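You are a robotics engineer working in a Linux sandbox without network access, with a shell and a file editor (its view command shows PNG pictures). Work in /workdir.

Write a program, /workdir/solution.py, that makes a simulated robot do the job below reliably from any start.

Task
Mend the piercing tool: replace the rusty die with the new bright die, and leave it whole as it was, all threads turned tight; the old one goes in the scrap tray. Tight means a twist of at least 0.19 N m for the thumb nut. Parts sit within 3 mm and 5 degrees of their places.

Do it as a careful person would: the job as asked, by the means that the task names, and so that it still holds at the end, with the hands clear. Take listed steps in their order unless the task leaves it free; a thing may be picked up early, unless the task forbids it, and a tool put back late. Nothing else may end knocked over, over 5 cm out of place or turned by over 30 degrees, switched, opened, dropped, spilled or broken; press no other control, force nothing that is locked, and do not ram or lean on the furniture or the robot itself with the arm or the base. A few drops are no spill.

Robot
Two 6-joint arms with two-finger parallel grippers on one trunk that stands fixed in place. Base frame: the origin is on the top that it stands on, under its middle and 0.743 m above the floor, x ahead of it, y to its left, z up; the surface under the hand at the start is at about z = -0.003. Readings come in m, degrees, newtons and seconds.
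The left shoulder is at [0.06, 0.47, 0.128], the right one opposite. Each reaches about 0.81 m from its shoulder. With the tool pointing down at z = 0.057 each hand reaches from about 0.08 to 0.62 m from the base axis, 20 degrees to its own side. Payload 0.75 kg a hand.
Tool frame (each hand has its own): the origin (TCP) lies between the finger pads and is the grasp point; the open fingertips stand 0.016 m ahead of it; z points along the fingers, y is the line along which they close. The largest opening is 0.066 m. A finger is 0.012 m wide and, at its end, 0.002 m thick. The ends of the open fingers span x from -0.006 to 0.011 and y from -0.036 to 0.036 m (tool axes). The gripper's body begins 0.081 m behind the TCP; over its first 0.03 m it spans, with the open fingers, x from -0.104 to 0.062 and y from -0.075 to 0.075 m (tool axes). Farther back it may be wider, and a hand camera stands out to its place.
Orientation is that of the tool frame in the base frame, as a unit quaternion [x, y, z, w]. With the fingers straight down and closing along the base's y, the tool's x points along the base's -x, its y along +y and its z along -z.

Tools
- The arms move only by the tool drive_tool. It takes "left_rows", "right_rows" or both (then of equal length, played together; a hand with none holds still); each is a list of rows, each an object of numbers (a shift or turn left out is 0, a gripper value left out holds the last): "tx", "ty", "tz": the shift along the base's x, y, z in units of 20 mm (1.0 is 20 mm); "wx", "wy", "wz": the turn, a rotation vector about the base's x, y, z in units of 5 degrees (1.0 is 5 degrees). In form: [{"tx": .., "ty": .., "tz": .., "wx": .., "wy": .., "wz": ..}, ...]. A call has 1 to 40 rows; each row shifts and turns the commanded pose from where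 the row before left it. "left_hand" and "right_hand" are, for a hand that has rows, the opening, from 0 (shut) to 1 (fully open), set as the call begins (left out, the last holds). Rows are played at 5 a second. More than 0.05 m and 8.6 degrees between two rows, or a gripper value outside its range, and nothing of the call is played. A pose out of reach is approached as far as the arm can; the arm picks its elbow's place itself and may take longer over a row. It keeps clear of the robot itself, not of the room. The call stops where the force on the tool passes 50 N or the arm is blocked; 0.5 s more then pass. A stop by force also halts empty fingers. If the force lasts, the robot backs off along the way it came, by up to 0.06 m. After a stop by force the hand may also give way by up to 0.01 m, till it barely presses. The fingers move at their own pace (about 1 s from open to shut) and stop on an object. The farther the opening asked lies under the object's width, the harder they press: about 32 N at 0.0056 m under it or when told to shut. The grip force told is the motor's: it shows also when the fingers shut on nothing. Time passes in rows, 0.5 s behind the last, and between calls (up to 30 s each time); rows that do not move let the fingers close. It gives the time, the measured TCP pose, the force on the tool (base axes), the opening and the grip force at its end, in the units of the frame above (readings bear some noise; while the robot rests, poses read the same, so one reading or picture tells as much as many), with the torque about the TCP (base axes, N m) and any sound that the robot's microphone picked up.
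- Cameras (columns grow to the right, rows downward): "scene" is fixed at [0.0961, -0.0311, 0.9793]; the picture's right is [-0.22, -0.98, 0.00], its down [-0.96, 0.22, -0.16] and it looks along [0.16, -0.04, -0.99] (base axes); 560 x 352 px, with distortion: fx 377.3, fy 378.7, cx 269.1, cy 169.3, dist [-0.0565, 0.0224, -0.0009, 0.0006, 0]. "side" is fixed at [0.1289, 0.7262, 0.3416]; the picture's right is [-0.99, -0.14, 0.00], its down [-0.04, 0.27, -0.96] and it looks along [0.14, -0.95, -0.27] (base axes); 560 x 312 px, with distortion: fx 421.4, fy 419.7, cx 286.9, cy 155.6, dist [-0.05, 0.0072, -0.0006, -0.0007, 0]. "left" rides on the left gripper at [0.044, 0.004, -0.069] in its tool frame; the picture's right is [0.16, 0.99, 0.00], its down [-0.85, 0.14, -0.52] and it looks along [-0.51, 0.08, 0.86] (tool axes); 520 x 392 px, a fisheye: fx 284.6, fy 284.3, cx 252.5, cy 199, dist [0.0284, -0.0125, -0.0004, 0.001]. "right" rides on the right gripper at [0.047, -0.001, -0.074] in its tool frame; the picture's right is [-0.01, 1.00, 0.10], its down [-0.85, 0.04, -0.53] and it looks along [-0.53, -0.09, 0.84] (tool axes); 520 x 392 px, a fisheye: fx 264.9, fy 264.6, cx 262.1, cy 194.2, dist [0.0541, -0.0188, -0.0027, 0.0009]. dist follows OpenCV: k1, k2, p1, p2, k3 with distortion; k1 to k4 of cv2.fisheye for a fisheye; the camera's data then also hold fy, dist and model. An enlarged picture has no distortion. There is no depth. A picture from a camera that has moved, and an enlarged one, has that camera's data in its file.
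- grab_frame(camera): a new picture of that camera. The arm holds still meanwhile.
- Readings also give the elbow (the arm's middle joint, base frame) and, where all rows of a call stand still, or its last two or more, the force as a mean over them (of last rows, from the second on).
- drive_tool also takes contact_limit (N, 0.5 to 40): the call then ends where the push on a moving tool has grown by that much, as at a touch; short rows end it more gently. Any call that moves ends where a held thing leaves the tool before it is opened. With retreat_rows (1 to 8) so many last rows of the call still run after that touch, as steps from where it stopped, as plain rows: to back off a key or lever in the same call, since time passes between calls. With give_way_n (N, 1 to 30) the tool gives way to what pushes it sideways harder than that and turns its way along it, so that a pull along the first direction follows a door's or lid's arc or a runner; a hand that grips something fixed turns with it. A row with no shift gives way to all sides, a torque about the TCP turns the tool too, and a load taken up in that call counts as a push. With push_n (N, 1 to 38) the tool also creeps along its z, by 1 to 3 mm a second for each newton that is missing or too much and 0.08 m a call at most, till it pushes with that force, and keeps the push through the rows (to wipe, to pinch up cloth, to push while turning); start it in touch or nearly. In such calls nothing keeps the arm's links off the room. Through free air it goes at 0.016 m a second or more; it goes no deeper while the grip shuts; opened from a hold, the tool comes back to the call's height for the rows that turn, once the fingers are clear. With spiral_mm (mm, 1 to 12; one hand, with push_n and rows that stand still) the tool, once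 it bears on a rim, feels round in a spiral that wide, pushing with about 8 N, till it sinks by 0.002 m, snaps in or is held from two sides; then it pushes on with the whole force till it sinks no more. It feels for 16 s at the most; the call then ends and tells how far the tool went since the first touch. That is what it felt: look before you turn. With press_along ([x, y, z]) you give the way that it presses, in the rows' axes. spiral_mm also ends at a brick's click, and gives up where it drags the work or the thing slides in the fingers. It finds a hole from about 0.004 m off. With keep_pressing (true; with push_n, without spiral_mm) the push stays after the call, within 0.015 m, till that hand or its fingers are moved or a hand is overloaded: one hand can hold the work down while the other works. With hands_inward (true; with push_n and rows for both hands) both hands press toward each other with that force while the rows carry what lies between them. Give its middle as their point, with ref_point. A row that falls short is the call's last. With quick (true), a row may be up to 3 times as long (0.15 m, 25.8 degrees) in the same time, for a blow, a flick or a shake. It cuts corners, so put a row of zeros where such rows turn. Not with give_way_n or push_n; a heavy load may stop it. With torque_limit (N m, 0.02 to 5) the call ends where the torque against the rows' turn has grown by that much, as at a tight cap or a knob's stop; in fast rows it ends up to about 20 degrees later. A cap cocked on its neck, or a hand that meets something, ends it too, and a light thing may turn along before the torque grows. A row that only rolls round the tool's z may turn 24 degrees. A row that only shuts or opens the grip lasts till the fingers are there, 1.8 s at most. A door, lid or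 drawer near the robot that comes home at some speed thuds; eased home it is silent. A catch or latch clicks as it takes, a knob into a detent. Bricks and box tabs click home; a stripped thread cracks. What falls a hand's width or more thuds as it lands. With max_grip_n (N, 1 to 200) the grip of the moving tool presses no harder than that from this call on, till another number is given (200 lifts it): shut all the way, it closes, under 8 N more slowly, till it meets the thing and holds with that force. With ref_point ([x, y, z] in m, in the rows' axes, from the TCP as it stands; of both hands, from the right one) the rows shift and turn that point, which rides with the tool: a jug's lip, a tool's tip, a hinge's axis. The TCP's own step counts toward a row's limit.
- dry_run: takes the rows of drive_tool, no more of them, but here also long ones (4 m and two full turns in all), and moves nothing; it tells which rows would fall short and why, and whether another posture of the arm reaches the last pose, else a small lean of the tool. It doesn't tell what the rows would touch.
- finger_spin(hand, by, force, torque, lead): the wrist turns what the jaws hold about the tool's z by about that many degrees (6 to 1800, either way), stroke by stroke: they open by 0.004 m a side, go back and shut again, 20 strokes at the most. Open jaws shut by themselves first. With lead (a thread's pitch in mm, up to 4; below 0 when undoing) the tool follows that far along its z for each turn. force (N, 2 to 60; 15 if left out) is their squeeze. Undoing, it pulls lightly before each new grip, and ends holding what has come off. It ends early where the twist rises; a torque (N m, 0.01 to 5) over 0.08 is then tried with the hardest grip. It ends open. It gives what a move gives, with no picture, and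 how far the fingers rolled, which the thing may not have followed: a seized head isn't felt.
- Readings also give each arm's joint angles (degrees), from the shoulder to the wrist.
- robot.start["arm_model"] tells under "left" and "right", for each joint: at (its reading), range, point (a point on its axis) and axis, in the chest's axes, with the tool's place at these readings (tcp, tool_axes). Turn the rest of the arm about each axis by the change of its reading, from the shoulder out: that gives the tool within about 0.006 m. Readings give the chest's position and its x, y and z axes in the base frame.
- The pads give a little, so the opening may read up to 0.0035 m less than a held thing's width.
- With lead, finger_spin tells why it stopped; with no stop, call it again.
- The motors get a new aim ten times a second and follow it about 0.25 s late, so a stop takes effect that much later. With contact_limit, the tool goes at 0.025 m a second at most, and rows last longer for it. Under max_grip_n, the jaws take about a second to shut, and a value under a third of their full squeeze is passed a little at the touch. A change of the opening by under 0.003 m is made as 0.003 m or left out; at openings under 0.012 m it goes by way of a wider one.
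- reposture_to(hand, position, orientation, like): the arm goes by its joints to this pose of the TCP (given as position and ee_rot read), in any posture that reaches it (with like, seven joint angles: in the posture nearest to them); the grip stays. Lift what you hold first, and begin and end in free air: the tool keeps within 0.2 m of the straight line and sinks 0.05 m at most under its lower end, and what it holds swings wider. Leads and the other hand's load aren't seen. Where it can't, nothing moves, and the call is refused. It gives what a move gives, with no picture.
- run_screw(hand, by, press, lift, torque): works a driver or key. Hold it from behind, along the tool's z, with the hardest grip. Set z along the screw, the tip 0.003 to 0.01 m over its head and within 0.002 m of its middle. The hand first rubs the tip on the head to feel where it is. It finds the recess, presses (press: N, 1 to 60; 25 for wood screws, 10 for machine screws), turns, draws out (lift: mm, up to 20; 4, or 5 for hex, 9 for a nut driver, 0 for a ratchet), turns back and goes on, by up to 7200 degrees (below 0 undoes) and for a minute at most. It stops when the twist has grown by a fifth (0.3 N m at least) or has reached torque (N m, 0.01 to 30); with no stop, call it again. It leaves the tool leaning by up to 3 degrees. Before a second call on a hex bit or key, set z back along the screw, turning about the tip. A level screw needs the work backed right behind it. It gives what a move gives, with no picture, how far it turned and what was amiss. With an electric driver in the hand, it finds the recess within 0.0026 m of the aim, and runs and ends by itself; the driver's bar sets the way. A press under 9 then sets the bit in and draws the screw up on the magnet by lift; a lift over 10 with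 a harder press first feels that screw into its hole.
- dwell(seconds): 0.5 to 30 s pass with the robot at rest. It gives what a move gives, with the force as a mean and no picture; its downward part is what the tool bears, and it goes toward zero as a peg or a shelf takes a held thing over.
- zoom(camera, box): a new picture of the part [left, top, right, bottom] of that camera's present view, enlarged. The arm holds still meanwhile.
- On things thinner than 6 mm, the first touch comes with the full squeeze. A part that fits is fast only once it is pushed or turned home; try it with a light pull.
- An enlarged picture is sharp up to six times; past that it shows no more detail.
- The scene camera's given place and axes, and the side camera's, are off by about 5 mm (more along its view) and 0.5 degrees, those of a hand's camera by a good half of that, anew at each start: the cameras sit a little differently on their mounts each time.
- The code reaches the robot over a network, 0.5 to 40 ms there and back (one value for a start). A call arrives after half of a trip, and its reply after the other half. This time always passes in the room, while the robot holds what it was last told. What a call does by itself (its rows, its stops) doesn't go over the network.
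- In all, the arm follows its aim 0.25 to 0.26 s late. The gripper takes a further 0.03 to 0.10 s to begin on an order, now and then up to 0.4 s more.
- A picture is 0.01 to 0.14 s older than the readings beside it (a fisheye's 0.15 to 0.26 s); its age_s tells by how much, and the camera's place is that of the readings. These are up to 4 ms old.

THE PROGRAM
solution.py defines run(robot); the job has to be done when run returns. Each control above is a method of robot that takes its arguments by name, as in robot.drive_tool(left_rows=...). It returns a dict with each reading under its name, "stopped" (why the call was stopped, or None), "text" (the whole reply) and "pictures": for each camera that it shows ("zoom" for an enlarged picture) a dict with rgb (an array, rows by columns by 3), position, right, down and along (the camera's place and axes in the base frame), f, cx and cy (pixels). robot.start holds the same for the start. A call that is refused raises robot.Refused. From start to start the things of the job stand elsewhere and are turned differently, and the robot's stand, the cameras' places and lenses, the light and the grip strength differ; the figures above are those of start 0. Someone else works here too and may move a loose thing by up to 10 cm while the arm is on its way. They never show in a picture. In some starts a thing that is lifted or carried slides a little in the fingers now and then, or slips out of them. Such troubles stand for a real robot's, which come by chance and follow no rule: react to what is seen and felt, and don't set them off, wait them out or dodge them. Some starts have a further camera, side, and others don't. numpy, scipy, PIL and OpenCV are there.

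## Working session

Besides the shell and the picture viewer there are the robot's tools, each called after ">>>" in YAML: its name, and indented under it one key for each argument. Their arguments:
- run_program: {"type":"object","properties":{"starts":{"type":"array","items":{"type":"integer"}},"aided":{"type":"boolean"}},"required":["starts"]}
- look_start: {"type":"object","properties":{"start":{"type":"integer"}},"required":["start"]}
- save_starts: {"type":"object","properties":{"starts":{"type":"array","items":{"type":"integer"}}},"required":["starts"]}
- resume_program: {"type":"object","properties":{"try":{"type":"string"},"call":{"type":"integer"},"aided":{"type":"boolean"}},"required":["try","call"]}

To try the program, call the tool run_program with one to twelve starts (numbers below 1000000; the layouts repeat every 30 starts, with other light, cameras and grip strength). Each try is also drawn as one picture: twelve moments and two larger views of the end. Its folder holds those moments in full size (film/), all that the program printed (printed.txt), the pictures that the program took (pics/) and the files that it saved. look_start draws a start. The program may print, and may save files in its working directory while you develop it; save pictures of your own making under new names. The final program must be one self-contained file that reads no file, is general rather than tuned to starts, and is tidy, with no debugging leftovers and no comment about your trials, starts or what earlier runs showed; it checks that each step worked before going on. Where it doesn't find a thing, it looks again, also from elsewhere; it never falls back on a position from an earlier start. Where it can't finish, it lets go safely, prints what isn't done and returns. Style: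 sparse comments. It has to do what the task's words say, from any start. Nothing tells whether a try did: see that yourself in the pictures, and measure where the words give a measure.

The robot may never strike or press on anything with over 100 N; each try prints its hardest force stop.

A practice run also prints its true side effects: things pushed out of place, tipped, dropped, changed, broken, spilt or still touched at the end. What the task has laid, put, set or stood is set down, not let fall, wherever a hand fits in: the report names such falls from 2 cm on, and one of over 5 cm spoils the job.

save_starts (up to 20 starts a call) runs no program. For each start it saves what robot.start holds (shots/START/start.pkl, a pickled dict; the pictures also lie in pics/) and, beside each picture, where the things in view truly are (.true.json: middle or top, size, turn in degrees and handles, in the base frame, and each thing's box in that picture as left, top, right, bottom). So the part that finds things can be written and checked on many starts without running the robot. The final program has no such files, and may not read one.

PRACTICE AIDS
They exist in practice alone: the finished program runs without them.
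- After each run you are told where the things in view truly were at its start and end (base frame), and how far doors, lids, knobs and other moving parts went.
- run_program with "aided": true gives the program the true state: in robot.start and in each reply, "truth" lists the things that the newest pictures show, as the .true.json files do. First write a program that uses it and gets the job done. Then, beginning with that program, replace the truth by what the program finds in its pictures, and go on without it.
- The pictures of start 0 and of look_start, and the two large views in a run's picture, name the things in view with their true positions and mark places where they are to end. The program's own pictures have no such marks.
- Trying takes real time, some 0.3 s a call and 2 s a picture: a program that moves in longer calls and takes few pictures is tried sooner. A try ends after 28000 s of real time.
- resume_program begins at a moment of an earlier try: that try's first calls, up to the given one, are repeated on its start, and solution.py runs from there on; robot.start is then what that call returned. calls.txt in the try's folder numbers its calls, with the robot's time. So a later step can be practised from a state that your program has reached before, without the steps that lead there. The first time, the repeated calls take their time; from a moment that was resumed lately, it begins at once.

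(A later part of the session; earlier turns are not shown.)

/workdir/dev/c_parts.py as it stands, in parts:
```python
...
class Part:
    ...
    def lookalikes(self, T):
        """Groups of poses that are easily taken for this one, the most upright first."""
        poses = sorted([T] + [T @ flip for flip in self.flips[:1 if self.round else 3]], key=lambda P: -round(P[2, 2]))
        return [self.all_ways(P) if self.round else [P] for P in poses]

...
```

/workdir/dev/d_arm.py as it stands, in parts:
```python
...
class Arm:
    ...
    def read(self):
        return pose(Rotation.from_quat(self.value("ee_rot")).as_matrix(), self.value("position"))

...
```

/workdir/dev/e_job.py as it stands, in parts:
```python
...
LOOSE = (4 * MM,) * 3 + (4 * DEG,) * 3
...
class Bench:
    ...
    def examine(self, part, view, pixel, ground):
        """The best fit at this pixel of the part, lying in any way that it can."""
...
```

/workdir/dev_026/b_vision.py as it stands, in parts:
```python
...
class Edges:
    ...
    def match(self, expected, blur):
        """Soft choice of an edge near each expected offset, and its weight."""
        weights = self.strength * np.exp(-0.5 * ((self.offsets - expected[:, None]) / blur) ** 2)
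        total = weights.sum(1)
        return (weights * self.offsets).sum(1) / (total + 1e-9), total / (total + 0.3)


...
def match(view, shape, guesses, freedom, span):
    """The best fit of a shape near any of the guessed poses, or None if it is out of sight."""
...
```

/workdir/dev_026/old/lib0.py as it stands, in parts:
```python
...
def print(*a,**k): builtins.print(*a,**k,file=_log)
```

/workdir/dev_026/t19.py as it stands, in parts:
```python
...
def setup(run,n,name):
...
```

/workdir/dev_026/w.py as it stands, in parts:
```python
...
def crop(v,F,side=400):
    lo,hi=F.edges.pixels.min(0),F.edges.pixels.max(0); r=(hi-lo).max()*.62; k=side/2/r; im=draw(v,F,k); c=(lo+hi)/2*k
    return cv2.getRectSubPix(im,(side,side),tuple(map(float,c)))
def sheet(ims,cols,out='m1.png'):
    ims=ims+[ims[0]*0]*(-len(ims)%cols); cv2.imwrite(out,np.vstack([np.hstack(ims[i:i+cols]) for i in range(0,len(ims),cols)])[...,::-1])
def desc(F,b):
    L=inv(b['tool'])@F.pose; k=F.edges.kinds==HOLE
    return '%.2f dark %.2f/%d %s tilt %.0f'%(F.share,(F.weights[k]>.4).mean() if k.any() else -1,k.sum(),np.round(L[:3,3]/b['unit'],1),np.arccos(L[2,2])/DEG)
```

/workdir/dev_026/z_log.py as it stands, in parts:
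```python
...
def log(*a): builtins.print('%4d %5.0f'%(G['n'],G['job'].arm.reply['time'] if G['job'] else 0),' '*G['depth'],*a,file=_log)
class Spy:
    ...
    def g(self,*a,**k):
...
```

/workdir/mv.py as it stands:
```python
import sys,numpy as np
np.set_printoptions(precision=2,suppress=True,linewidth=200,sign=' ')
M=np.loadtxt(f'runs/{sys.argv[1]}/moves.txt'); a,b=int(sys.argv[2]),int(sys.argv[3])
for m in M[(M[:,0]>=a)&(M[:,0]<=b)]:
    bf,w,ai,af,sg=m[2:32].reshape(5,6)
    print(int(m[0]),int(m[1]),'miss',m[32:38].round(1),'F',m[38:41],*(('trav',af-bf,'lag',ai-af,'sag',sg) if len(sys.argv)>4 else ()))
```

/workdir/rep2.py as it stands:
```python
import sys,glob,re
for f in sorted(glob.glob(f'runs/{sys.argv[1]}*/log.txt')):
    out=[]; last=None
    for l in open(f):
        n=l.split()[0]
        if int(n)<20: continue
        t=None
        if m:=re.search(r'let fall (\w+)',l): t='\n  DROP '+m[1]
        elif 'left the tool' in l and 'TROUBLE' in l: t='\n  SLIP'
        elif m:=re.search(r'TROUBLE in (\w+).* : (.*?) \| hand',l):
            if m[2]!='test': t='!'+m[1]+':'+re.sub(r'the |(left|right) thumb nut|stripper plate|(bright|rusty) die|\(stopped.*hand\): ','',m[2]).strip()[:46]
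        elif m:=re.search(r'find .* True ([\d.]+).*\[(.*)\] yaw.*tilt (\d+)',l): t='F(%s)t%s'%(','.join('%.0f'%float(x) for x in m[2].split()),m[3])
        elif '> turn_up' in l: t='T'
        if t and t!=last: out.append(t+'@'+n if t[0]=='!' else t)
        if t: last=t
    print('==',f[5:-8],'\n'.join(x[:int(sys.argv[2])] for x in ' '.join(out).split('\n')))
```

>>> run_program:
  starts: [91,92,94,95,96,97,101,102,103,104,105,106]
  aided: true

```text
start 91: the program ran to its end; ended at 1080 s after 826 calls; force stops 0; side effects: none; picture: runs/028_start91/film.png
truly, at the start (base frame, m): bright die middle [0.079, -0.162, 0.01], turned 88.0 degrees; stripper plate middle [0.228, -0.171, 0.045], turned -95.0 degrees; thumb nut middle [0.232, -0.129, 0.06], turned 67.0 degrees; thumb nut middle [0.224, -0.213, 0.06], turned -45.0 degrees; rusty die middle [0.228, -0.171, 0.029], turned -95.0 degrees; scrap tray top [0.145, 0.055, 0.004], turned -89.0 degrees; tool leaflet middle [0.545, -0.219, 0.143], turned -98.0 degrees; die bench bin middle [0.618, 0.376, 0.029], turned -116.0 degrees
truly, at the end (base frame, m): bright die middle [0.079, -0.162, 0.01], turned 88.0 degrees; stripper plate middle [0.228, -0.171, 0.045], turned -95.0 degrees; thumb nut middle [0.288, -0.164, 0.033], turned -29.0 degrees; thumb nut middle [0.106, -0.348, 0.014], turned -166.0 degrees; rusty die middle [0.228, -0.171, 0.029], turned -95.0 degrees; scrap tray top [0.145, 0.055, 0.004], turned -89.0 degrees; tool leaflet middle [0.546, -0.219, 0.143], turned -98.0 degrees
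Stopped: the right thumb nut is nowhere to be seen. Not done: taking off the thumb nuts; lifting off the stripper plate; putting the rusty die in the scrap tray; fitting the bright die; putting back the stripper plate; tightening the thumb nuts; the last check.

start 92: the program ran to its end; ended at 700 s after 439 calls; force stops 0; side effects: none; picture: runs/028_start92/film.png
truly, at the start (base frame, m): bright die middle [0.164, -0.032, 0.007], turned -46.0 degrees; stripper plate middle [0.233, -0.061, 0.039], turned -96.0 degrees; thumb nut middle [0.238, -0.021, 0.053], turned -96.0 degrees; thumb nut middle [0.229, -0.101, 0.053], turned 107.0 degrees; rusty die middle [0.233, -0.061, 0.024], turned -96.0 degrees; scrap tray top [0.129, 0.149, 0.001], turned -95.0 degrees; tool leaflet middle [0.522, -0.206, 0.128], turned -115.0 degrees; scrap tray middle [0.129, 0.149, 0.012], turned -95.0 degrees
truly, at the end (base frame, m): bright die middle [0.164, -0.032, 0.007], turned -46.0 degrees; stripper plate middle [0.233, -0.06, 0.039], turned -97.0 degrees; thumb nut middle [0.285, -0.031, 0.028], turned -28.0 degrees; thumb nut middle [0.108, -0.136, 0.01], turned 10.0 degrees; rusty die middle [0.233, -0.061, 0.024], turned -96.0 degrees; scrap tray top [0.129, 0.149, 0.001], turned -95.0 degrees; tool leaflet middle [0.522, -0.206, 0.128], turned -115.0 degrees; scrap tray middle [0.129, 0.149, 0.012], turned -95.0 degrees
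Stopped: the right thumb nut is not where it was. Not done: taking off the thumb nuts; lifting off the stripper plate; putting the rusty die in the scrap tray; fitting the bright die; putting back the stripper plate; tightening the thumb nuts; the last check.

start 94: the program ran to its end; ended at 2099 s after 1145 calls; force stops 0; side effects: none; picture: runs/028_start94/film.png
truly, at the start (base frame, m): bright die middle [0.122, -0.12, 0.002], turned 174.0 degrees; stripper plate middle [0.254, -0.173, 0.036], turned -96.0 degrees; thumb nut middle [0.259, -0.13, 0.052], turned 45.0 degrees; thumb nut middle [0.25, -0.215, 0.051], turned -96.0 degrees; rusty die middle [0.254, -0.173, 0.02], turned -96.0 degrees; scrap tray top [0.31, 0.07, -0.004], turned -100.0 degrees; die bench bin middle [0.657, 0.402, 0.02], turned -108.0 degrees; tool leaflet middle [0.574, -0.177, 0.116], turned -98.0 degrees
truly, at the end (base frame, m): bright die middle [0.146, -0.14, 0.016], turned 132.0 degrees; stripper plate middle [0.239, -0.098, 0.022], turned 175.0 degrees; thumb nut middle [0.323, -0.304, 0.006], turned 86.0 degrees; thumb nut middle [0.3, -0.22, 0.025], turned 40.0 degrees; rusty die middle [0.308, 0.06, 0.005], turned -116.0 degrees; scrap tray top [0.31, 0.07, -0.004], turned -100.0 degrees
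Stopped: the hand does not get to its place. Not done: fitting the bright die; putting back the stripper plate; tightening the thumb nuts; the last check.

start 95: the program ran to its end; ended at 843 s after 708 calls; force stops 0; side effects: none; picture: runs/028_start95/film.png
truly, at the start (base frame, m): bright die middle [0.204, -0.331, 0.003], turned 104.0 degrees; stripper plate middle [0.287, -0.143, 0.037], turned -86.0 degrees; thumb nut middle [0.284, -0.101, 0.053], turned -38.0 degrees; thumb nut middle [0.29, -0.185, 0.053], turned 113.0 degrees; rusty die middle [0.287, -0.143, 0.022], turned -86.0 degrees; scrap tray top [0.26, 0.074, -0.003], turned -81.0 degrees; scrap tray middle [0.26, 0.074, 0.009], turned -81.0 degrees; tool leaflet middle [0.556, -0.178, 0.133], turned -69.0 degrees
truly, at the end (base frame, m): bright die middle [0.287, -0.143, 0.022], turned -86.0 degrees; stripper plate middle [0.287, -0.142, 0.037], turned -86.0 degrees; thumb nut middle [0.343, -0.139, 0.026], turned -112.0 degrees; thumb nut middle [0.342, -0.172, 0.026], turned 106.0 degrees; rusty die middle [0.259, 0.066, 0.007], turned -110.0 degrees; scrap tray top [0.258, 0.094, -0.003], turned -78.0 degrees; die bench bin middle [0.563, 0.451, 0.022], turned -74.0 degrees; tool leaflet middle [0.556, -0.178, 0.133], turned -69.0 degrees; scrap tray middle [0.258, 0.094, 0.009], turned -78.0 degrees
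Done: the bright die is fitted, both nuts are tight and the rusty die is in the scrap tray.

start 96: the program ran to its end; ended at 980 s after 849 calls; force stops 0; side effects: none; picture: runs/028_start96/film.png
truly, at the start (base frame, m): bright die middle [0.254, -0.463, 0.001], turned -16.0 degrees; stripper plate middle [0.306, -0.149, 0.034], turned -87.0 degrees; thumb nut middle [0.304, -0.109, 0.05], turned 131.0 degrees; thumb nut middle [0.308, -0.189, 0.05], turned 160.0 degrees; rusty die middle [0.306, -0.149, 0.019], turned -87.0 degrees; scrap tray top [0.286, 0.109, -0.004], turned -117.0 degrees; die bench bin middle [0.601, 0.475, 0.02], turned -89.0 degrees; tool leaflet middle [0.55, -0.177, 0.125], turned -75.0 degrees
truly, at the end (base frame, m): bright die middle [0.254, -0.463, 0.001], turned -16.0 degrees; stripper plate middle [0.153, -0.144, 0.007], turned -144.0 degrees; thumb nut middle [0.357, -0.139, 0.023], turned -86.0 degrees; thumb nut middle [0.356, -0.18, 0.023], turned 96.0 degrees; rusty die middle [0.306, -0.149, 0.019], turned -87.0 degrees; scrap tray top [0.286, 0.109, -0.004], turned -117.0 degrees; die bench bin middle [0.601, 0.475, 0.02], turned -89.0 degrees; tool leaflet middle [0.55, -0.177, 0.125], turned -75.0 degrees; scrap tray middle [0.286, 0.109, 0.007], turned -117.0 degrees
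Stopped: the stripper plate is nowhere to be seen. Not done: lifting off the stripper plate; putting the rusty die in the scrap tray; fitting the bright die; putting back the stripper plate; tightening the thumb nuts; the last check.

start 97: the program ran to its end; ended at 951 s after 766 calls; force stops 0; side effects: none; picture: runs/028_start97/film.png
truly, at the start (base frame, m): bright die middle [0.207, -0.262, 0.002], turned 86.0 degrees; stripper plate middle [0.339, -0.168, 0.036], turned -85.0 degrees; thumb nut middle [0.336, -0.126, 0.05], turned -85.0 degrees; thumb nut middle [0.342, -0.21, 0.05], turned -85.0 degrees; rusty die middle [0.339, -0.168, 0.02], turned -85.0 degrees; scrap tray top [0.339, 0.073, -0.004], turned -43.0 degrees; die bench bin middle [0.636, 0.466, 0.024], turned -70.0 degrees; tool leaflet middle [0.605, -0.105, 0.128], turned -86.0 degrees
truly, at the end (base frame, m): bright die middle [0.339, -0.168, 0.02], turned -85.0 degrees; stripper plate middle [0.339, -0.168, 0.036], turned -85.0 degrees; thumb nut middle [0.396, -0.161, 0.025], turned -50.0 degrees; thumb nut middle [0.392, -0.198, 0.025], turned 12.0 degrees; rusty die middle [0.338, 0.07, 0.006], turned -119.0 degrees; scrap tray top [0.34, 0.073, -0.004], turned -43.0 degrees
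Done: the bright die is fitted, both nuts are tight and the rusty die is in the scrap tray.

start 101: the program ran to its end; ended at 1246 s after 995 calls; force stops 0; side effects: none; picture: runs/028_start101/film.png
truly, at the start (base frame, m): bright die middle [0.196, -0.283, 0.009], turned 62.0 degrees; stripper plate middle [0.211, -0.077, 0.039], turned -84.0 degrees; thumb nut middle [0.206, -0.036, 0.054], turned -113.0 degrees; thumb nut middle [0.215, -0.118, 0.054], turned -59.0 degrees; rusty die middle [0.211, -0.077, 0.023], turned -84.0 degrees; scrap tray top [0.109, 0.144, 0.0], turned -86.0 degrees; die bench bin middle [0.463, 0.556, 0.026], turned -109.0 degrees; tool leaflet middle [0.474, -0.097, 0.13], turned -96.0 degrees
truly, at the end (base frame, m): bright die middle [0.211, -0.077, 0.023], turned -84.0 degrees; stripper plate middle [0.211, -0.077, 0.039], turned -84.0 degrees; thumb nut middle [0.264, -0.07, 0.028], turned -146.0 degrees; thumb nut middle [0.264, -0.105, 0.028], turned -77.0 degrees; rusty die middle [0.11, 0.182, 0.009], turned 175.0 degrees; scrap tray top [0.111, 0.188, 0.0], turned -65.0 degrees; die bench bin middle [0.463, 0.556, 0.026], turned -109.0 degrees; scrap tray middle [0.111, 0.188, 0.011], turned -65.0 degrees
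Done: the bright die is fitted, both nuts are tight and the rusty die is in the scrap tray.

start 102: the program ran to its end; ended at 840 s after 535 calls; force stops 0; side effects: none; picture: runs/028_start102/film.png
truly, at the start (base frame, m): bright die middle [0.014, -0.187, 0.007], turned -64.0 degrees; stripper plate middle [0.217, -0.074, 0.041], turned -88.0 degrees; thumb nut middle [0.215, -0.032, 0.057], turned -173.0 degrees; thumb nut middle [0.218, -0.116, 0.055], turned -88.0 degrees; rusty die middle [0.217, -0.074, 0.025], turned -88.0 degrees; scrap tray top [0.215, 0.169, 0.001], turned -67.0 degrees; tool leaflet middle [0.57, -0.145, 0.134], turned -87.0 degrees; scrap tray middle [0.215, 0.169, 0.011], turned -67.0 degrees
truly, at the end (base frame, m): bright die middle [0.014, -0.187, 0.007], turned -64.0 degrees; stripper plate middle [0.217, -0.074, 0.041], turned -88.0 degrees; thumb nut middle [0.155, -0.26, 0.011], turned 113.0 degrees; thumb nut middle [0.218, -0.116, 0.055], turned -88.0 degrees; rusty die middle [0.217, -0.074, 0.025], turned -88.0 degrees; scrap tray top [0.215, 0.169, 0.001], turned -67.0 degrees; scrap tray middle [0.215, 0.169, 0.011], turned -67.0 degrees; die bench bin middle [0.535, 0.525, 0.026], turned -26.0 degrees
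Stopped: the left thumb nut does not keep its place. Not done: taking off the thumb nuts; lifting off the stripper plate; putting the rusty die in the scrap tray; fitting the bright die; putting back the stripper plate; tightening the thumb nuts; the last check.

start 103: the program ran to its end; ended at 1661 s after 1116 calls; force stops 0; side effects: none; picture: runs/028_start103/film.png
truly, at the start (base frame, m): bright die middle [0.162, -0.337, 0.003], turned 172.0 degrees; stripper plate middle [0.168, -0.184, 0.035], turned -96.0 degrees; thumb nut middle [0.172, -0.143, 0.051], turned 112.0 degrees; thumb nut middle [0.163, -0.226, 0.05], turned 154.0 degrees; rusty die middle [0.168, -0.184, 0.02], turned -96.0 degrees; scrap tray top [0.143, 0.017, -0.005], turned -88.0 degrees; die bench bin middle [0.625, 0.372, 0.024], turned -95.0 degrees; tool leaflet middle [0.457, -0.121, 0.133], turned -78.0 degrees
truly, at the end (base frame, m): bright die middle [0.168, -0.184, 0.02], turned -96.0 degrees; stripper plate middle [0.168, -0.184, 0.035], turned -97.0 degrees; thumb nut middle [0.228, -0.187, 0.024], turned 166.0 degrees; thumb nut middle [0.215, -0.223, 0.024], turned -148.0 degrees; rusty die middle [0.138, -0.002, 0.005], turned -161.0 degrees; scrap tray top [0.143, 0.017, -0.005], turned -88.0 degrees; tool leaflet middle [0.458, -0.12, 0.133], turned -78.0 degrees
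Done: the bright die is fitted, both nuts are tight and the rusty die is in the scrap tray.

start 104: the program ran to its end; ended at 971 s after 742 calls; force stops 0; side effects: none; picture: runs/028_start104/film.png
truly, at the start (base frame, m): bright die middle [0.289, -0.366, 0.005], turned -132.0 degrees; stripper plate middle [0.303, -0.169, 0.035], turned -84.0 degrees; thumb nut middle [0.299, -0.127, 0.05], turned 12.0 degrees; thumb nut middle [0.308, -0.21, 0.05], turned 32.0 degrees; rusty die middle [0.303, -0.169, 0.02], turned -84.0 degrees; scrap tray top [0.181, 0.078, -0.005], turned -107.0 degrees; die bench bin middle [0.569, 0.458, 0.024], turned -90.0 degrees
truly, at the end (base frame, m): bright die middle [0.196, -0.276, 0.016], turned -84.0 degrees; stripper plate middle [0.272, -0.099, 0.022], turned -173.0 degrees; thumb nut middle [0.356, -0.162, 0.024], turned -43.0 degrees; thumb nut middle [0.357, -0.196, 0.024], turned 114.0 degrees; rusty die middle [0.172, 0.051, 0.005], turned -13.0 degrees; scrap tray top [0.181, 0.078, -0.005], turned -107.0 degrees; die bench bin middle [0.569, 0.458, 0.024], turned -90.0 degrees
Stopped: the hand does not get to its place. Not done: fitting the bright die; putting back the stripper plate; tightening the thumb nuts; the last check.

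start 105: the program ran to its end; ended at 1274 s after 976 calls; force stops 0; side effects: none; picture: runs/028_start105/film.png
truly, at the start (base frame, m): bright die middle [0.426, -0.286, 0.002], turned -58.0 degrees; stripper plate middle [0.32, -0.156, 0.036], turned -85.0 degrees; thumb nut middle [0.316, -0.115, 0.052], turned 33.0 degrees; thumb nut middle [0.323, -0.198, 0.052], turned 46.0 degrees; rusty die middle [0.32, -0.156, 0.021], turned -85.0 degrees; scrap tray top [0.197, 0.103, -0.004], turned -73.0 degrees; die bench bin middle [0.589, 0.476, 0.021], turned -61.0 degrees; tool leaflet middle [0.549, -0.074, 0.121], turned -78.0 degrees
truly, at the end (base frame, m): 
Done: the bright die is fitted, both nuts are tight and the rusty die is in the scrap tray.

start 106: the program ran to its end; ended at 1831 s after 859 calls; force stops 0; side effects: none; picture: runs/028_start106/film.png
truly, at the start (base frame, m): bright die middle [0.136, -0.305, 0.0], turned -55.0 degrees; stripper plate middle [0.226, -0.173, 0.034], turned -93.0 degrees; thumb nut middle [0.229, -0.132, 0.048], turned 104.0 degrees; thumb nut middle [0.224, -0.214, 0.049], turned -70.0 degrees; rusty die middle [0.226, -0.173, 0.018], turned -93.0 degrees; scrap tray top [0.219, 0.051, -0.005], turned -104.0 degrees; die bench bin middle [0.605, 0.401, 0.019], turned -48.0 degrees; tool leaflet middle [0.445, -0.107, 0.133], turned -85.0 degrees
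truly, at the end (base frame, m): bright die middle [0.136, -0.305, 0.0], turned -55.0 degrees; stripper plate middle [0.226, -0.173, 0.034], turned -93.0 degrees; thumb nut middle [0.278, -0.143, 0.023], turned 155.0 degrees; thumb nut middle [0.342, -0.189, 0.006], turned -152.0 degrees; rusty die middle [0.226, -0.173, 0.018], turned -93.0 degrees; scrap tray top [0.219, 0.051, -0.005], turned -104.0 degrees; tool leaflet middle [0.445, -0.107, 0.133], turned -85.0 degrees; die bench bin middle [0.605, 0.401, 0.019], turned -48.0 degrees
Stopped: the right thumb nut is nowhere to be seen. Not done: taking off the thumb nuts; lifting off the stripper plate; putting the rusty die in the scrap tray; fitting the bright die; putting back the stripper plate; tightening the thumb nuts; the last check.
```

```bash
cd /workdir; python3 rep2.py 028 2000 | sed -E 's/!take:does not keep its place/KEEP/g; s/!take:is not where it was/GONE/g; s/!settle:hand does not get to its place/SETTLE/g; s/!take:fingers do not get round/ROUND/g; s/!take:is nowhere to be seen/NOWHERE/g; s/!take:fingers missed/MISS/g' | grep -E "==|[A-Z]{4,}@|!" | cut -c1-520
```

```text
== 028_start101 
  DROP left F(-13,53,39)t179 F(-12,54,38)t179 !settle:hand meets something@107 ROUND@107 F(-17,51,43)t179 F(-17,56,40)t179 T F(76,-116,21)t89 F(76,-118,11)t91 SETTLE@225 T F(87,-114,0)t0 F(83,-118,-2)t1 
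  DROP right F(-10,149,14)t179 F(-8,153,15)t179 T F(80,-119,13)t90 F(98,-107,12)t90 F(80,-121,8)t90 SETTLE@528 T F(88,-120,-1)t1 F(88,-118,-1)t0 
  DROP rusty F(-161,-56,18)t89 F(-162,-58,22)t90 F(-159,-55,20)t89 F(-162,-59,20)t90 GONE@756 F(-162,-58,22)t90 F(-161,-59,20)t90 GONE@780 F(-160,-58,26)t90 F(-161,-56,18)t89 !scrap:a move ended early (None)@821 
== 028_start102 
  SLIP F(198,-66,15)t170 F(197,-72,13)t171 F(201,-59,10)t168 T F(165,-70,10)t89 F(172,-98,9)t91 F(166,-64,5)t90 GONE@282 F(164,-71,10)t89 F(172,-98,10)t91 F(166,-64,5)t90 F(186,-100,3)t93 F(165,-67,8)t90 KEEP@322 F(173,-58,17)t90 F(169,-64,10)t90 F(172,-97,10)t91 F(166,-64,5)t90 F(186,-100,3)t93 F(165,-66,8)t90 KEEP@375 F(164,-73,10)t89 F(172,-98,10)t91 F(166,-65,7)t90 GONE@405 F(164,-72,10)t89 F(172,-98,10)t91 F(166,-64,5)t90 GONE@439 F(173,-58,17)t90 F(169,-63,10)t90 F(172,-98,10)t91 F(167,-64,5)t90 F(186,-100,3)
== 028_start103 
  DROP right F(18,60,29)t47 F(18,61,20)t47 F(-266,223,14)t176 F(-9,69,2)t12 NOWHERE@311 F(18,61,20)t47 F(-264,218,18)t176 F(-10,69,2)t8 NOWHERE@371 F(18,61,19)t47 F(-260,214,2)t3 F(-10,69,1)t8 NOWHERE@439 F(18,61,19)t47 F(18,60,29)t47 T F(89,-116,-1)t1 F(88,-113,1)t0 
  DROP stripper F(37,-124,-1)t0 F(37,-129,-1)t0 GONE@581 F(-25,-182,-3)t0 F(-25,-188,-1)t1 
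  DROP bright F(191,90,21)t178 F(197,97,18)t172 T F(77,-128,19)t92 F(77,-124,18)t89 !settle:a move ended early force on tool changed by as@808 ROUND@808 F(76,-132,23)t90 F(90,-118,14)t88 GONE@829 F(79,-132,16)t90 F(74,-126,18)t89 T 
  SLIP F(91,-107,20)t177 F(90,-104,20)t179 T F(89,-108,18)t88 F(79,-120,18)t89 !settle:a move ended early force on tool changed by as@932 ROUND@932 F(80,-124,22)t86 F(79,-122,20)t89 SETTLE@977 T F(186,36,-4)t6 F(187,45,-0)t4 !settle:hand meets something@1073
== 028_start104 
  DROP left F(-0,132,1)t0 F(1,132,0)t0 !settle:hand meets something@108 ROUND@108 F(0,132,-0)t0 
  DROP bright F(137,-20,20)t173 F(138,-21,22)t175 T F(80,-116,26)t89 F(81,-115,25)t90 SETTLE@541 ROUND@541 F(99,-115,34)t92 F(80,-118,26)t89 SETTLE@566 F(79,-117,26)t90 F(80,-115,25)t90 SETTLE@594 F(79,-117,26)t90 F(81,-115,25)t90 SETTLE@617 F(81,-116,32)t87 F(79,-117,26)t89 SETTLE@643 F(80,-117,25)t90 F(80,-115,25)t90 SETTLE@666 F(79,-117,26)t90 F(81,-115,25)t90 SETTLE@689 F(99,-115,34)t92 F(79,-117,26)t90 SETTLE@715 F(79,-117,26)t90 F(81,-115,25)t90 SETTLE@738
== 028_start105 
  DROP right F(40,45,38)t179 F(42,45,38)t178 T F(83,-122,21)t91 F(86,-142,18)t89 F(107,-124,21)t88 F(75,-123,18)t93 F(86,-120,24)t91 NOWHERE@439 F(86,-142,17)t89 F(85,-124,20)t92 F(86,-120,24)t91 NOWHERE@488 F(86,-142,18)t89 F(85,-124,22)t91 F(75,-122,18)t93 F(87,-121,24)t91 T F(91,-114,7)t6 F(97,-115,11)t0 
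  DROP rusty F(11,-91,0)t1 F(10,-85,2)t1 GONE@802 F(91,101,-1)t1 F(89,103,-0)t0 
  DROP bright F(16,29,19)t1 F(17,30,24)t0 !settle:hand meets something@864 ROUND@864 F(17,29,23)t0 F(19,29,22)t0
== 028_start106 
  DROP right F(-151,211,9)t23 F(-277,193,19)t163 F(82,237,13)t91 NOWHERE@342 F(-151,211,9)t23 F(-344,220,15)t89 F(83,237,12)t88 NOWHERE@402 F(-151,211,8)t23 F(83,236,12)t89 NOWHERE@466 F(-151,212,8)t23 F(-343,220,14)t89 F(-278,193,19)t163 F(83,236,13)t91 NOWHERE@537 F(-151,212,8)t23 F(82,239,12)t90 NOWHERE@594 F(-151,212,8)t23 F(-279,194,19)t163 NOWHERE@660 F(-151,212,8)t23 F(-280,192,0)t4 F(85,236,13)t92 NOWHERE@729 F(-151,211,9)t23 F(-280,193,-2)t4 NOWHERE@788 F(-151,212,8)t23 F(-327,212,13)t91 F(84,236,12)t92 NO
== 028_start91 
  DROP right F(-18,164,-7)t0 F(-20,164,16)t179 T F(179,-65,13)t90 F(154,-72,14)t91 MISS@340 F(167,-102,21)t89 F(174,-101,13)t87 !choose:hand cannot get at@475 F(166,-102,21)t89 F(-16,52,24)t0 NOWHERE@526 F(166,-103,22)t89 F(-16,52,24)t0 NOWHERE@578 F(167,-102,21)t89 NOWHERE@620 F(166,-102,21)t89 F(-16,52,24)t0 NOWHERE@673 F(166,-103,21)t89 F(-16,52,24)t0 NOWHERE@724 F(167,-102,21)t89 F(-16,52,24)t0 NOWHERE@771 F(167,-102,20)t89 F(-16,52,24)t0 NOWHERE@823
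== 028_start92 
  DROP right F(15,135,14)t179 F(15,138,14)t179 T F(80,-123,14)t90 F(80,-122,14)t90 GONE@287 F(81,-119,12)t91 F(81,-124,14)t89 GONE@305 F(80,-122,14)t90 F(81,-124,14)t89 GONE@324 F(80,-122,14)t90 F(81,-124,13)t89 GONE@343 F(81,-119,12)t91 F(81,-124,14)t89 GONE@361 F(80,-122,13)t90 F(81,-125,14)t89 GONE@380 F(80,-122,13)t90 F(80,-122,14)t90 GONE@399 F(81,-118,12)t92 F(81,-124,14)t89 GONE@417 F(80,-122,14)t90 F(82,-124,14)t89 GONE@436
== 028_start94 
  DROP right F(28,55,25)t0 F(30,55,23)t2 F(-18,69,2)t6 NOWHERE@366 F(28,55,25)t0 F(29,54,23)t4 F(-18,68,3)t6 NOWHERE@416 F(29,55,23)t0 F(31,55,23)t0 
  DROP bright F(-26,-98,26)t90 F(-26,-98,26)t89 F(-25,-96,25)t90 SETTLE@719 F(-25,-92,22)t101 F(111,9,38)t80 F(62,214,37)t115 F(-131,-10,24)t153 NOWHERE@790 F(-13,-108,30)t84 F(-25,-92,22)t101 F(90,13,44)t110 F(50,65,41)t89 F(-125,-8,8)t25 NOWHERE@871 F(-1,-48,54)t84 F(90,12,44)t111 F(110,-4,32)t69 F(87,2,33)t116 GONE@921 F(-25,-92,22)t101 F(109,9,38)t75 F(110,-14,33)t69 F(86,17,33)t93 GONE@970 F(92,8,34)t110 F(90,11,48)t111 F(110,-13,34)t69 F(72,10,24)t62 F(80,0,33)t86 GONE@1030 !take:a move ended early (None)@105
== 028_start95 
== 028_start96 
  DROP left F(-16,25,36)t89 F(-18,23,37)t90 T F(81,-114,-9)t2 F(76,-113,-6)t2 GONE@161 F(-0,-105,-3)t1 F(1,-102,-6)t1 
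  DROP stripper F(-11,-151,13)t89 F(-12,-152,13)t89 NOWHERE@491 F(-11,-151,14)t89 F(-12,-151,13)t89 NOWHERE@534 F(-11,-150,14)t89 F(-12,-152,13)t89 NOWHERE@581 F(-11,-151,13)t89 NOWHERE@629 F(-11,-151,14)t89 F(-12,-151,12)t89 NOWHERE@672 F(-11,-151,14)t89 F(-11,-152,13)t89 NOWHERE@720 F(-8,-149,12)t87 F(-4,-144,11)t91 KEEP@756 F(-11,-150,13)t89 F(-12,-151,13)t89 NOWHERE@799 F(-11,-151,14)t89 F(-12,-152,13)t89 NOWHERE@846
== 028_start97 
  SLIP F(62,16,43)t89 F(60,15,38)t90 MISS@330 F(72,13,30)t88 F(70,14,28)t88 MISS@361 F(60,20,30)t89 F(62,20,30)t89 T F(172,-74,-8)t2 F(178,-75,-8)t0 
```

```bash
cd /workdir && cat > lg.sh <<'EOF'
#!/bin/bash
awk -v a=$2 -v b=$3 '$1>=a && $1<=b' runs/$1/log.txt | grep -v -E "weak|> recover|> take|dry|stops so far" | sed -E 's/(left|right) thumb |stripper |bright |rusty //g; s/ +/ /g; s/ g[0-9]+ [0-9.]+s//' | cut -c1-${4:-150}; echo
EOF
chmod +x lg.sh; ./lg.sh 028_start92 262 288; ./lg.sh 028_start104 555 567; python3 mv.py 028_start104 556 566 1 | cut -c1-200; ./lg.sh 028_start102 268 322; ./lg.sh 028_start91 476 500;  ./lg.sh 028_start96 440 470;
```

```text
 268 366 lower 10 [-0.73 0.24 -1.93 0. -0.08 -0.18] [0. 1.1 8.9]
 270 368 let_go 
 277 376 find nut True 0.80/437 h1.00 [ 80.4 -122.8 13.7] yaw -160.2 tilt 90.5
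 282 384 find nut True 0.76/491 h0.98 [ 80. -121.8 13.5] yaw -159.4 tilt 90.6
 283 384 choose nut [ 95.8 -113. 26.2] yaw 17.0 tilt 135.2 open 38
 286 396 sight nut False 0.00/57 h1.00 [ 80. -121.8 13.5] yaw -159.4 tilt 90.6
 287 396 find nut False 0.00/57 h1.00 [ 80. -121.8 13.5] yaw -159.4 tilt 90.6
 287 396 !! TROUBLE in take nut : the nut is not where it was | hand [ 97.8 -111.3 102.1] yaw 16.2 tilt 136.1 w 0.0377

 557 702 sight die True 0.77/114 h1.00 [ 84. -109.4 25.6] yaw 2.4 tilt 89.4
 558 702 choose die [ 105.7 -108.9 33. ] yaw 2.4 tilt 144.9 open 59
 561 706 sight die True 0.76/121 h1.00 [ 84.4 -109.3 25.6] yaw 2.3 tilt 89.2
 566 713 !! TROUBLE in settle : the hand does not get to its place | hand [ 137.8 -144.5 69.2] yaw 8.7 tilt 146.8 w 0.0585

559 1 miss [-12.8  -7.7   5.8  -2.1   3.3   2.7] F [ 2.8  1.5  0.5] trav [ 0.14 -3.    1.47  1.98 -2.44 -7.18] lag [ 4.38  3.54  5.59  8.36 -9.99 -7.13] sag [ 3.83  2.87  3.91  3.77 -4.   -3.36]
562 1 miss [-17.5  -9.4   4.2  -2.8   4.4   3.1] F [-0.4 -0.1  2.1] trav [ -6.52   4.36   4.34   1.06  -2.02 -10.5 ] lag [  3.55   6.05   5.32  10.86 -10.1   -9.9 ] sag [ 3.92  3.89  3.96  3.89 -4.   
563 1 miss [-17.5  -9.6   3.4  -2.9   4.4   3. ] F [ 0.8  1.3  1. ] trav [ 0.05  0.07  0.08 -0.06 -0.22  0.15] lag [  3.48   6.08   5.28  10.98  -9.88 -10.11] sag [ 3.85  3.99  4.    3.94 -4.   -3.99]
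564 1 miss [-17.5  -9.6   3.4  -2.9   4.4   3. ] F [-0.2  1.1  2.6] trav [ 0.  0.  0.  0.  0.  0.] lag [  3.37   6.09   5.28  11.01  -9.88 -10.12] sag [ 3.79  3.99  4.    3.97 -4.   -4.  ]
565 1 miss [-17.5  -9.6   3.4  -2.9   4.4   3. ] F [-0.2  0.3  2.1] trav [ 0.  0.  0.  0.  0.  0.] lag [  3.28   6.09   5.28  11.02  -9.88 -10.12] sag [ 3.7   4.    4.    3.99 -4.   -4.  ]
566 0 miss [-17.2  -7.5   5.5  -1.4   4.4   3.5] F [ 1.1  0.2 -2.2] trav [-0.23 -0.78 -0.79 -4.    6.33  2.34] lag [  4.15   4.66   4.75   7.88 -10.33  -6.28] sag [ 3.92  3.89  3.96  3.89 -4.   -3.94]
 270 378 sight nut True 0.63/431 h1.00 [173.7 -84.8 6.5] yaw -80.7 tilt 91.6
 271 381 settle 1 [ 0.94 0.45 -0.08 -0.03 -0.26 -0.6 ]
 273 382 sight nut False 0.55/425 h1.00 [173.7 -84.8 6.5] yaw -80.7 tilt 91.6
 275 382 find nut True 0.81/412 h1.00 [166.5 -63.9 5.2] yaw -71.3 tilt 90.8
 276 382 choose nut [171.9 -77.6 14.6] yaw 111.6 tilt 134.0 open 51
 280 395 sight nut False 0.35/181 h1.00 [166.5 -63.9 5.2] yaw -71.3 tilt 90.8
 282 395 find nut False 0.54/180 h1.00 [166.5 -63.9 5.2] yaw -71.3 tilt 90.8
 282 395 !! TROUBLE in take nut : the nut is not where it was | hand [173.6 -77.8 93.7] yaw 111.6 tilt 133.5 w 0.051
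 291 409 find nut True 0.75/435 h1.00 [164.3 -71.3 10.3] yaw -65.4 tilt 89.6
 296 417 find nut True 0.69/432 h1.00 [171.6 -97.9 9.5] yaw 117.4 tilt 91.2
 297 417 choose nut [166.5 -81.4 19. ] yaw 113.0 tilt 142.3 open 51
 300 430 sight nut True 0.71/390 h1.00 [173.9 -82.7 7.4] yaw 112.1 tilt 90.1
 301 430 choose nut [167.6 -66.7 14.6] yaw 111.7 tilt 145.0 open 51
 304 433 sight nut True 0.61/429 h1.00 [173.7 -85.1 6.4] yaw 119.0 tilt 92.0
 305 437 settle 1 [ 0.87 0.86 -1.21 -0.31 -0.06 -0.31]
 307 438 sight nut False 0.50/428 h1.00 [173.7 -85.1 6.4] yaw 119.0 tilt 92.0
 309 438 find nut True 0.81/410 h1.00 [166.3 -63.9 5.3] yaw 116.8 tilt 90.7
 310 438 choose nut [171.7 -77.6 14.7] yaw 111.6 tilt 134.0 open 51
 314 452 sight nut False 0.39/223 h1.00 [166.3 -63.9 5.3] yaw 116.8 tilt 90.7
 316 452 find nut True 0.79/336 h1.00 [185.6 -99.7 2.9] yaw 115.0 tilt 93.4
 317 452 choose nut [179.9 -86.8 11.7] yaw 113.9 tilt 160.0 open 51
 320 462 sight nut False 0.36/365 h1.00 [185.6 -99.7 2.9] yaw 115.0 tilt 93.4
 322 462 find nut True 0.74/434 h1.00 [165. -66.7 8.1] yaw 112.9 tilt 90.4
 322 462 !! TROUBLE in take nut : the nut does not keep its place | hand [180.6 -81.2 84.2] yaw 112.9 tilt 160.2 w 0.051

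 483 459 find nut False 0.00/0 h0.00 [ 174.2 -101.1 13.4] yaw -161.2 tilt 87.8
 487 462 find nut True 0.91/443 h1.00 [ 166.5 -102.4 21.1] yaw -160.5 tilt 89.4
 492 480 find nut False 0.00/65 h1.00 [ 166.5 -102.4 21.1] yaw -160.5 tilt 89.4
 497 485 find nut False 0.39/284 h1.00 [ 174.2 -101.1 13.4] yaw -161.2 tilt 87.8

 442 581 shut 2 0.0 26.1
 442 581 !! TROUBLE in put_aside plate : test | hand [ -6.2 -2.5 100.7] yaw 179.3 tilt 178.7 w 0.0
 452 587 find plate False 0.87/87 h0.92 [-5.7 -2.4 83.1] yaw -0.8 tilt 1.3
 454 595 find plate False 0.87/87 h0.92 [-5.7 -2.4 83.1] yaw -0.8 tilt 1.3
 458 597 find plate False 0.87/87 h0.92 [-5.7 -2.4 83.1] yaw -0.8 tilt 1.3
 463 600 find plate True 0.97/262 h1.00 [ -10.8 -150.8 13.3] yaw -55.7 tilt 89.5
 468 606 find plate False 0.92/234 h1.00 [ -10.8 -150.8 13.3] yaw -55.7 tilt 89.5
```

```bash
cd /workdir && grep TEXT runs/028_start104/log.txt runs/028_start94/log.txt runs/028_start101/log.txt | cut -c1-220 | head; cat > dev/t23.py <<'EOF'
__name__='x'
exec(open('dev/t19.py').read())
ims=[]
for run,n,name in [('028_start102',270,'left'),('028_start102',275,'left'),('028_start102',296,'left'),('028_start102',316,'left'),('028_start102',291,'left'),('028_start102',300,'left')]:
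    v,B,part,pixel,ground,b=setup(run,n,name+' thumb nut')
    F=B.examine(part,v,pixel,ground); fr=np.array(LOOSE)*(1,1,1,2,2,2)
    for grp in part.lookalikes(F.pose):
        G=match(v,part.shape,grp,fr,.01); print(n,desc(G,b)); ims.append(crop(v,G,300))
sheet(ims[::2]+ims[1::2],6)
EOF
python3 dev/t23.py
```

```text
runs/028_start104/log.txt: 537   666   !! TEXT None ["right hand out of reach, approached as far as the arm can: row 2 (row 2: the arm would meet the robot's body; short by 0.004 m and 0.0 degrees)"]
runs/028_start104/log.txt: 538   668   !! TEXT None ["right hand out of reach, approached as far as the arm can: row 2 (row 2: the arm would meet the robot's body; short by 0.005 m and 1.0 degrees)"]
runs/028_start104/log.txt: 539   670   !! TEXT None ["right hand out of reach, approached as far as the arm can: row 1 (row 1: the arm would meet the robot's body; short by 0.004 m and 1.0 degrees)"]
runs/028_start104/log.txt: 540   670   !! TEXT None ["right hand out of reach, approached as far as the arm can: row 1 (row 1: the arm would meet the robot's body; short by 0.003 m and 0.0 degrees)"]
runs/028_start94/log.txt: 643   878   !! TEXT None ['heard: thud']
runs/028_start94/log.txt: 715  1064   !! TEXT None ["right hand out of reach, approached as far as the arm can: row 3 (row 3: the arm would meet the robot's body; short by 0.008 m and 0.0 degrees)"]
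runs/028_start94/log.txt: 716  1067   !! TEXT None ["right hand out of reach, approached as far as the arm can: row 1 (row 1: the arm would meet the robot's body; short by 0.008 m and 1.0 degrees)"]
runs/028_start94/log.txt: 717  1068   !! TEXT None ["right hand out of reach, approached as far as the arm can: row 1 (row 1: the arm would meet the robot's body; short by 0.004 m and 0.0 degrees)"]
runs/028_start94/log.txt: 718  1069   !! TEXT None ["right hand out of reach, approached as far as the arm can: row 1 (row 1: the arm would meet the robot's body; short by 0.003 m and 0.0 degrees)"]
runs/028_start94/log.txt:1113  2035   !! TEXT None ["right hand out of reach, approached as far as the arm can: row 3 (row 3: the arm would meet the robot's body; short by 0.01 m and 2.0 degrees)"]
270 0.84 dark -1.00/0 [165.7 -64.7   6.6] tilt 90
270 0.64 dark -1.00/0 [173.7 -84.8   6.5] tilt 92
275 0.82 dark -1.00/0 [166.5 -63.9   5.2] tilt 91
275 0.58 dark -1.00/0 [174.3 -83.7   5. ] tilt 89
296 0.68 dark -1.00/0 [163.5 -78.8   9.9] tilt 88
296 0.69 dark -1.00/0 [171.6 -98.    9.5] tilt 91
316 0.51 dark -1.00/0 [ 177.2 -104.    14.1] tilt 90
316 0.48 dark -1.00/0 [194.8 -97.1  16. ] tilt 92
291 0.75 dark -1.00/0 [164.4 -71.3  10.3] tilt 90
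291 0.68 dark -1.00/0 [172.7 -90.9  10.2] tilt 90
300 0.75 dark -1.00/0 [166.1 -63.1   7.3] tilt 89
300 0.71 dark -1.00/0 [173.9 -82.7   7.3] tilt 90
```

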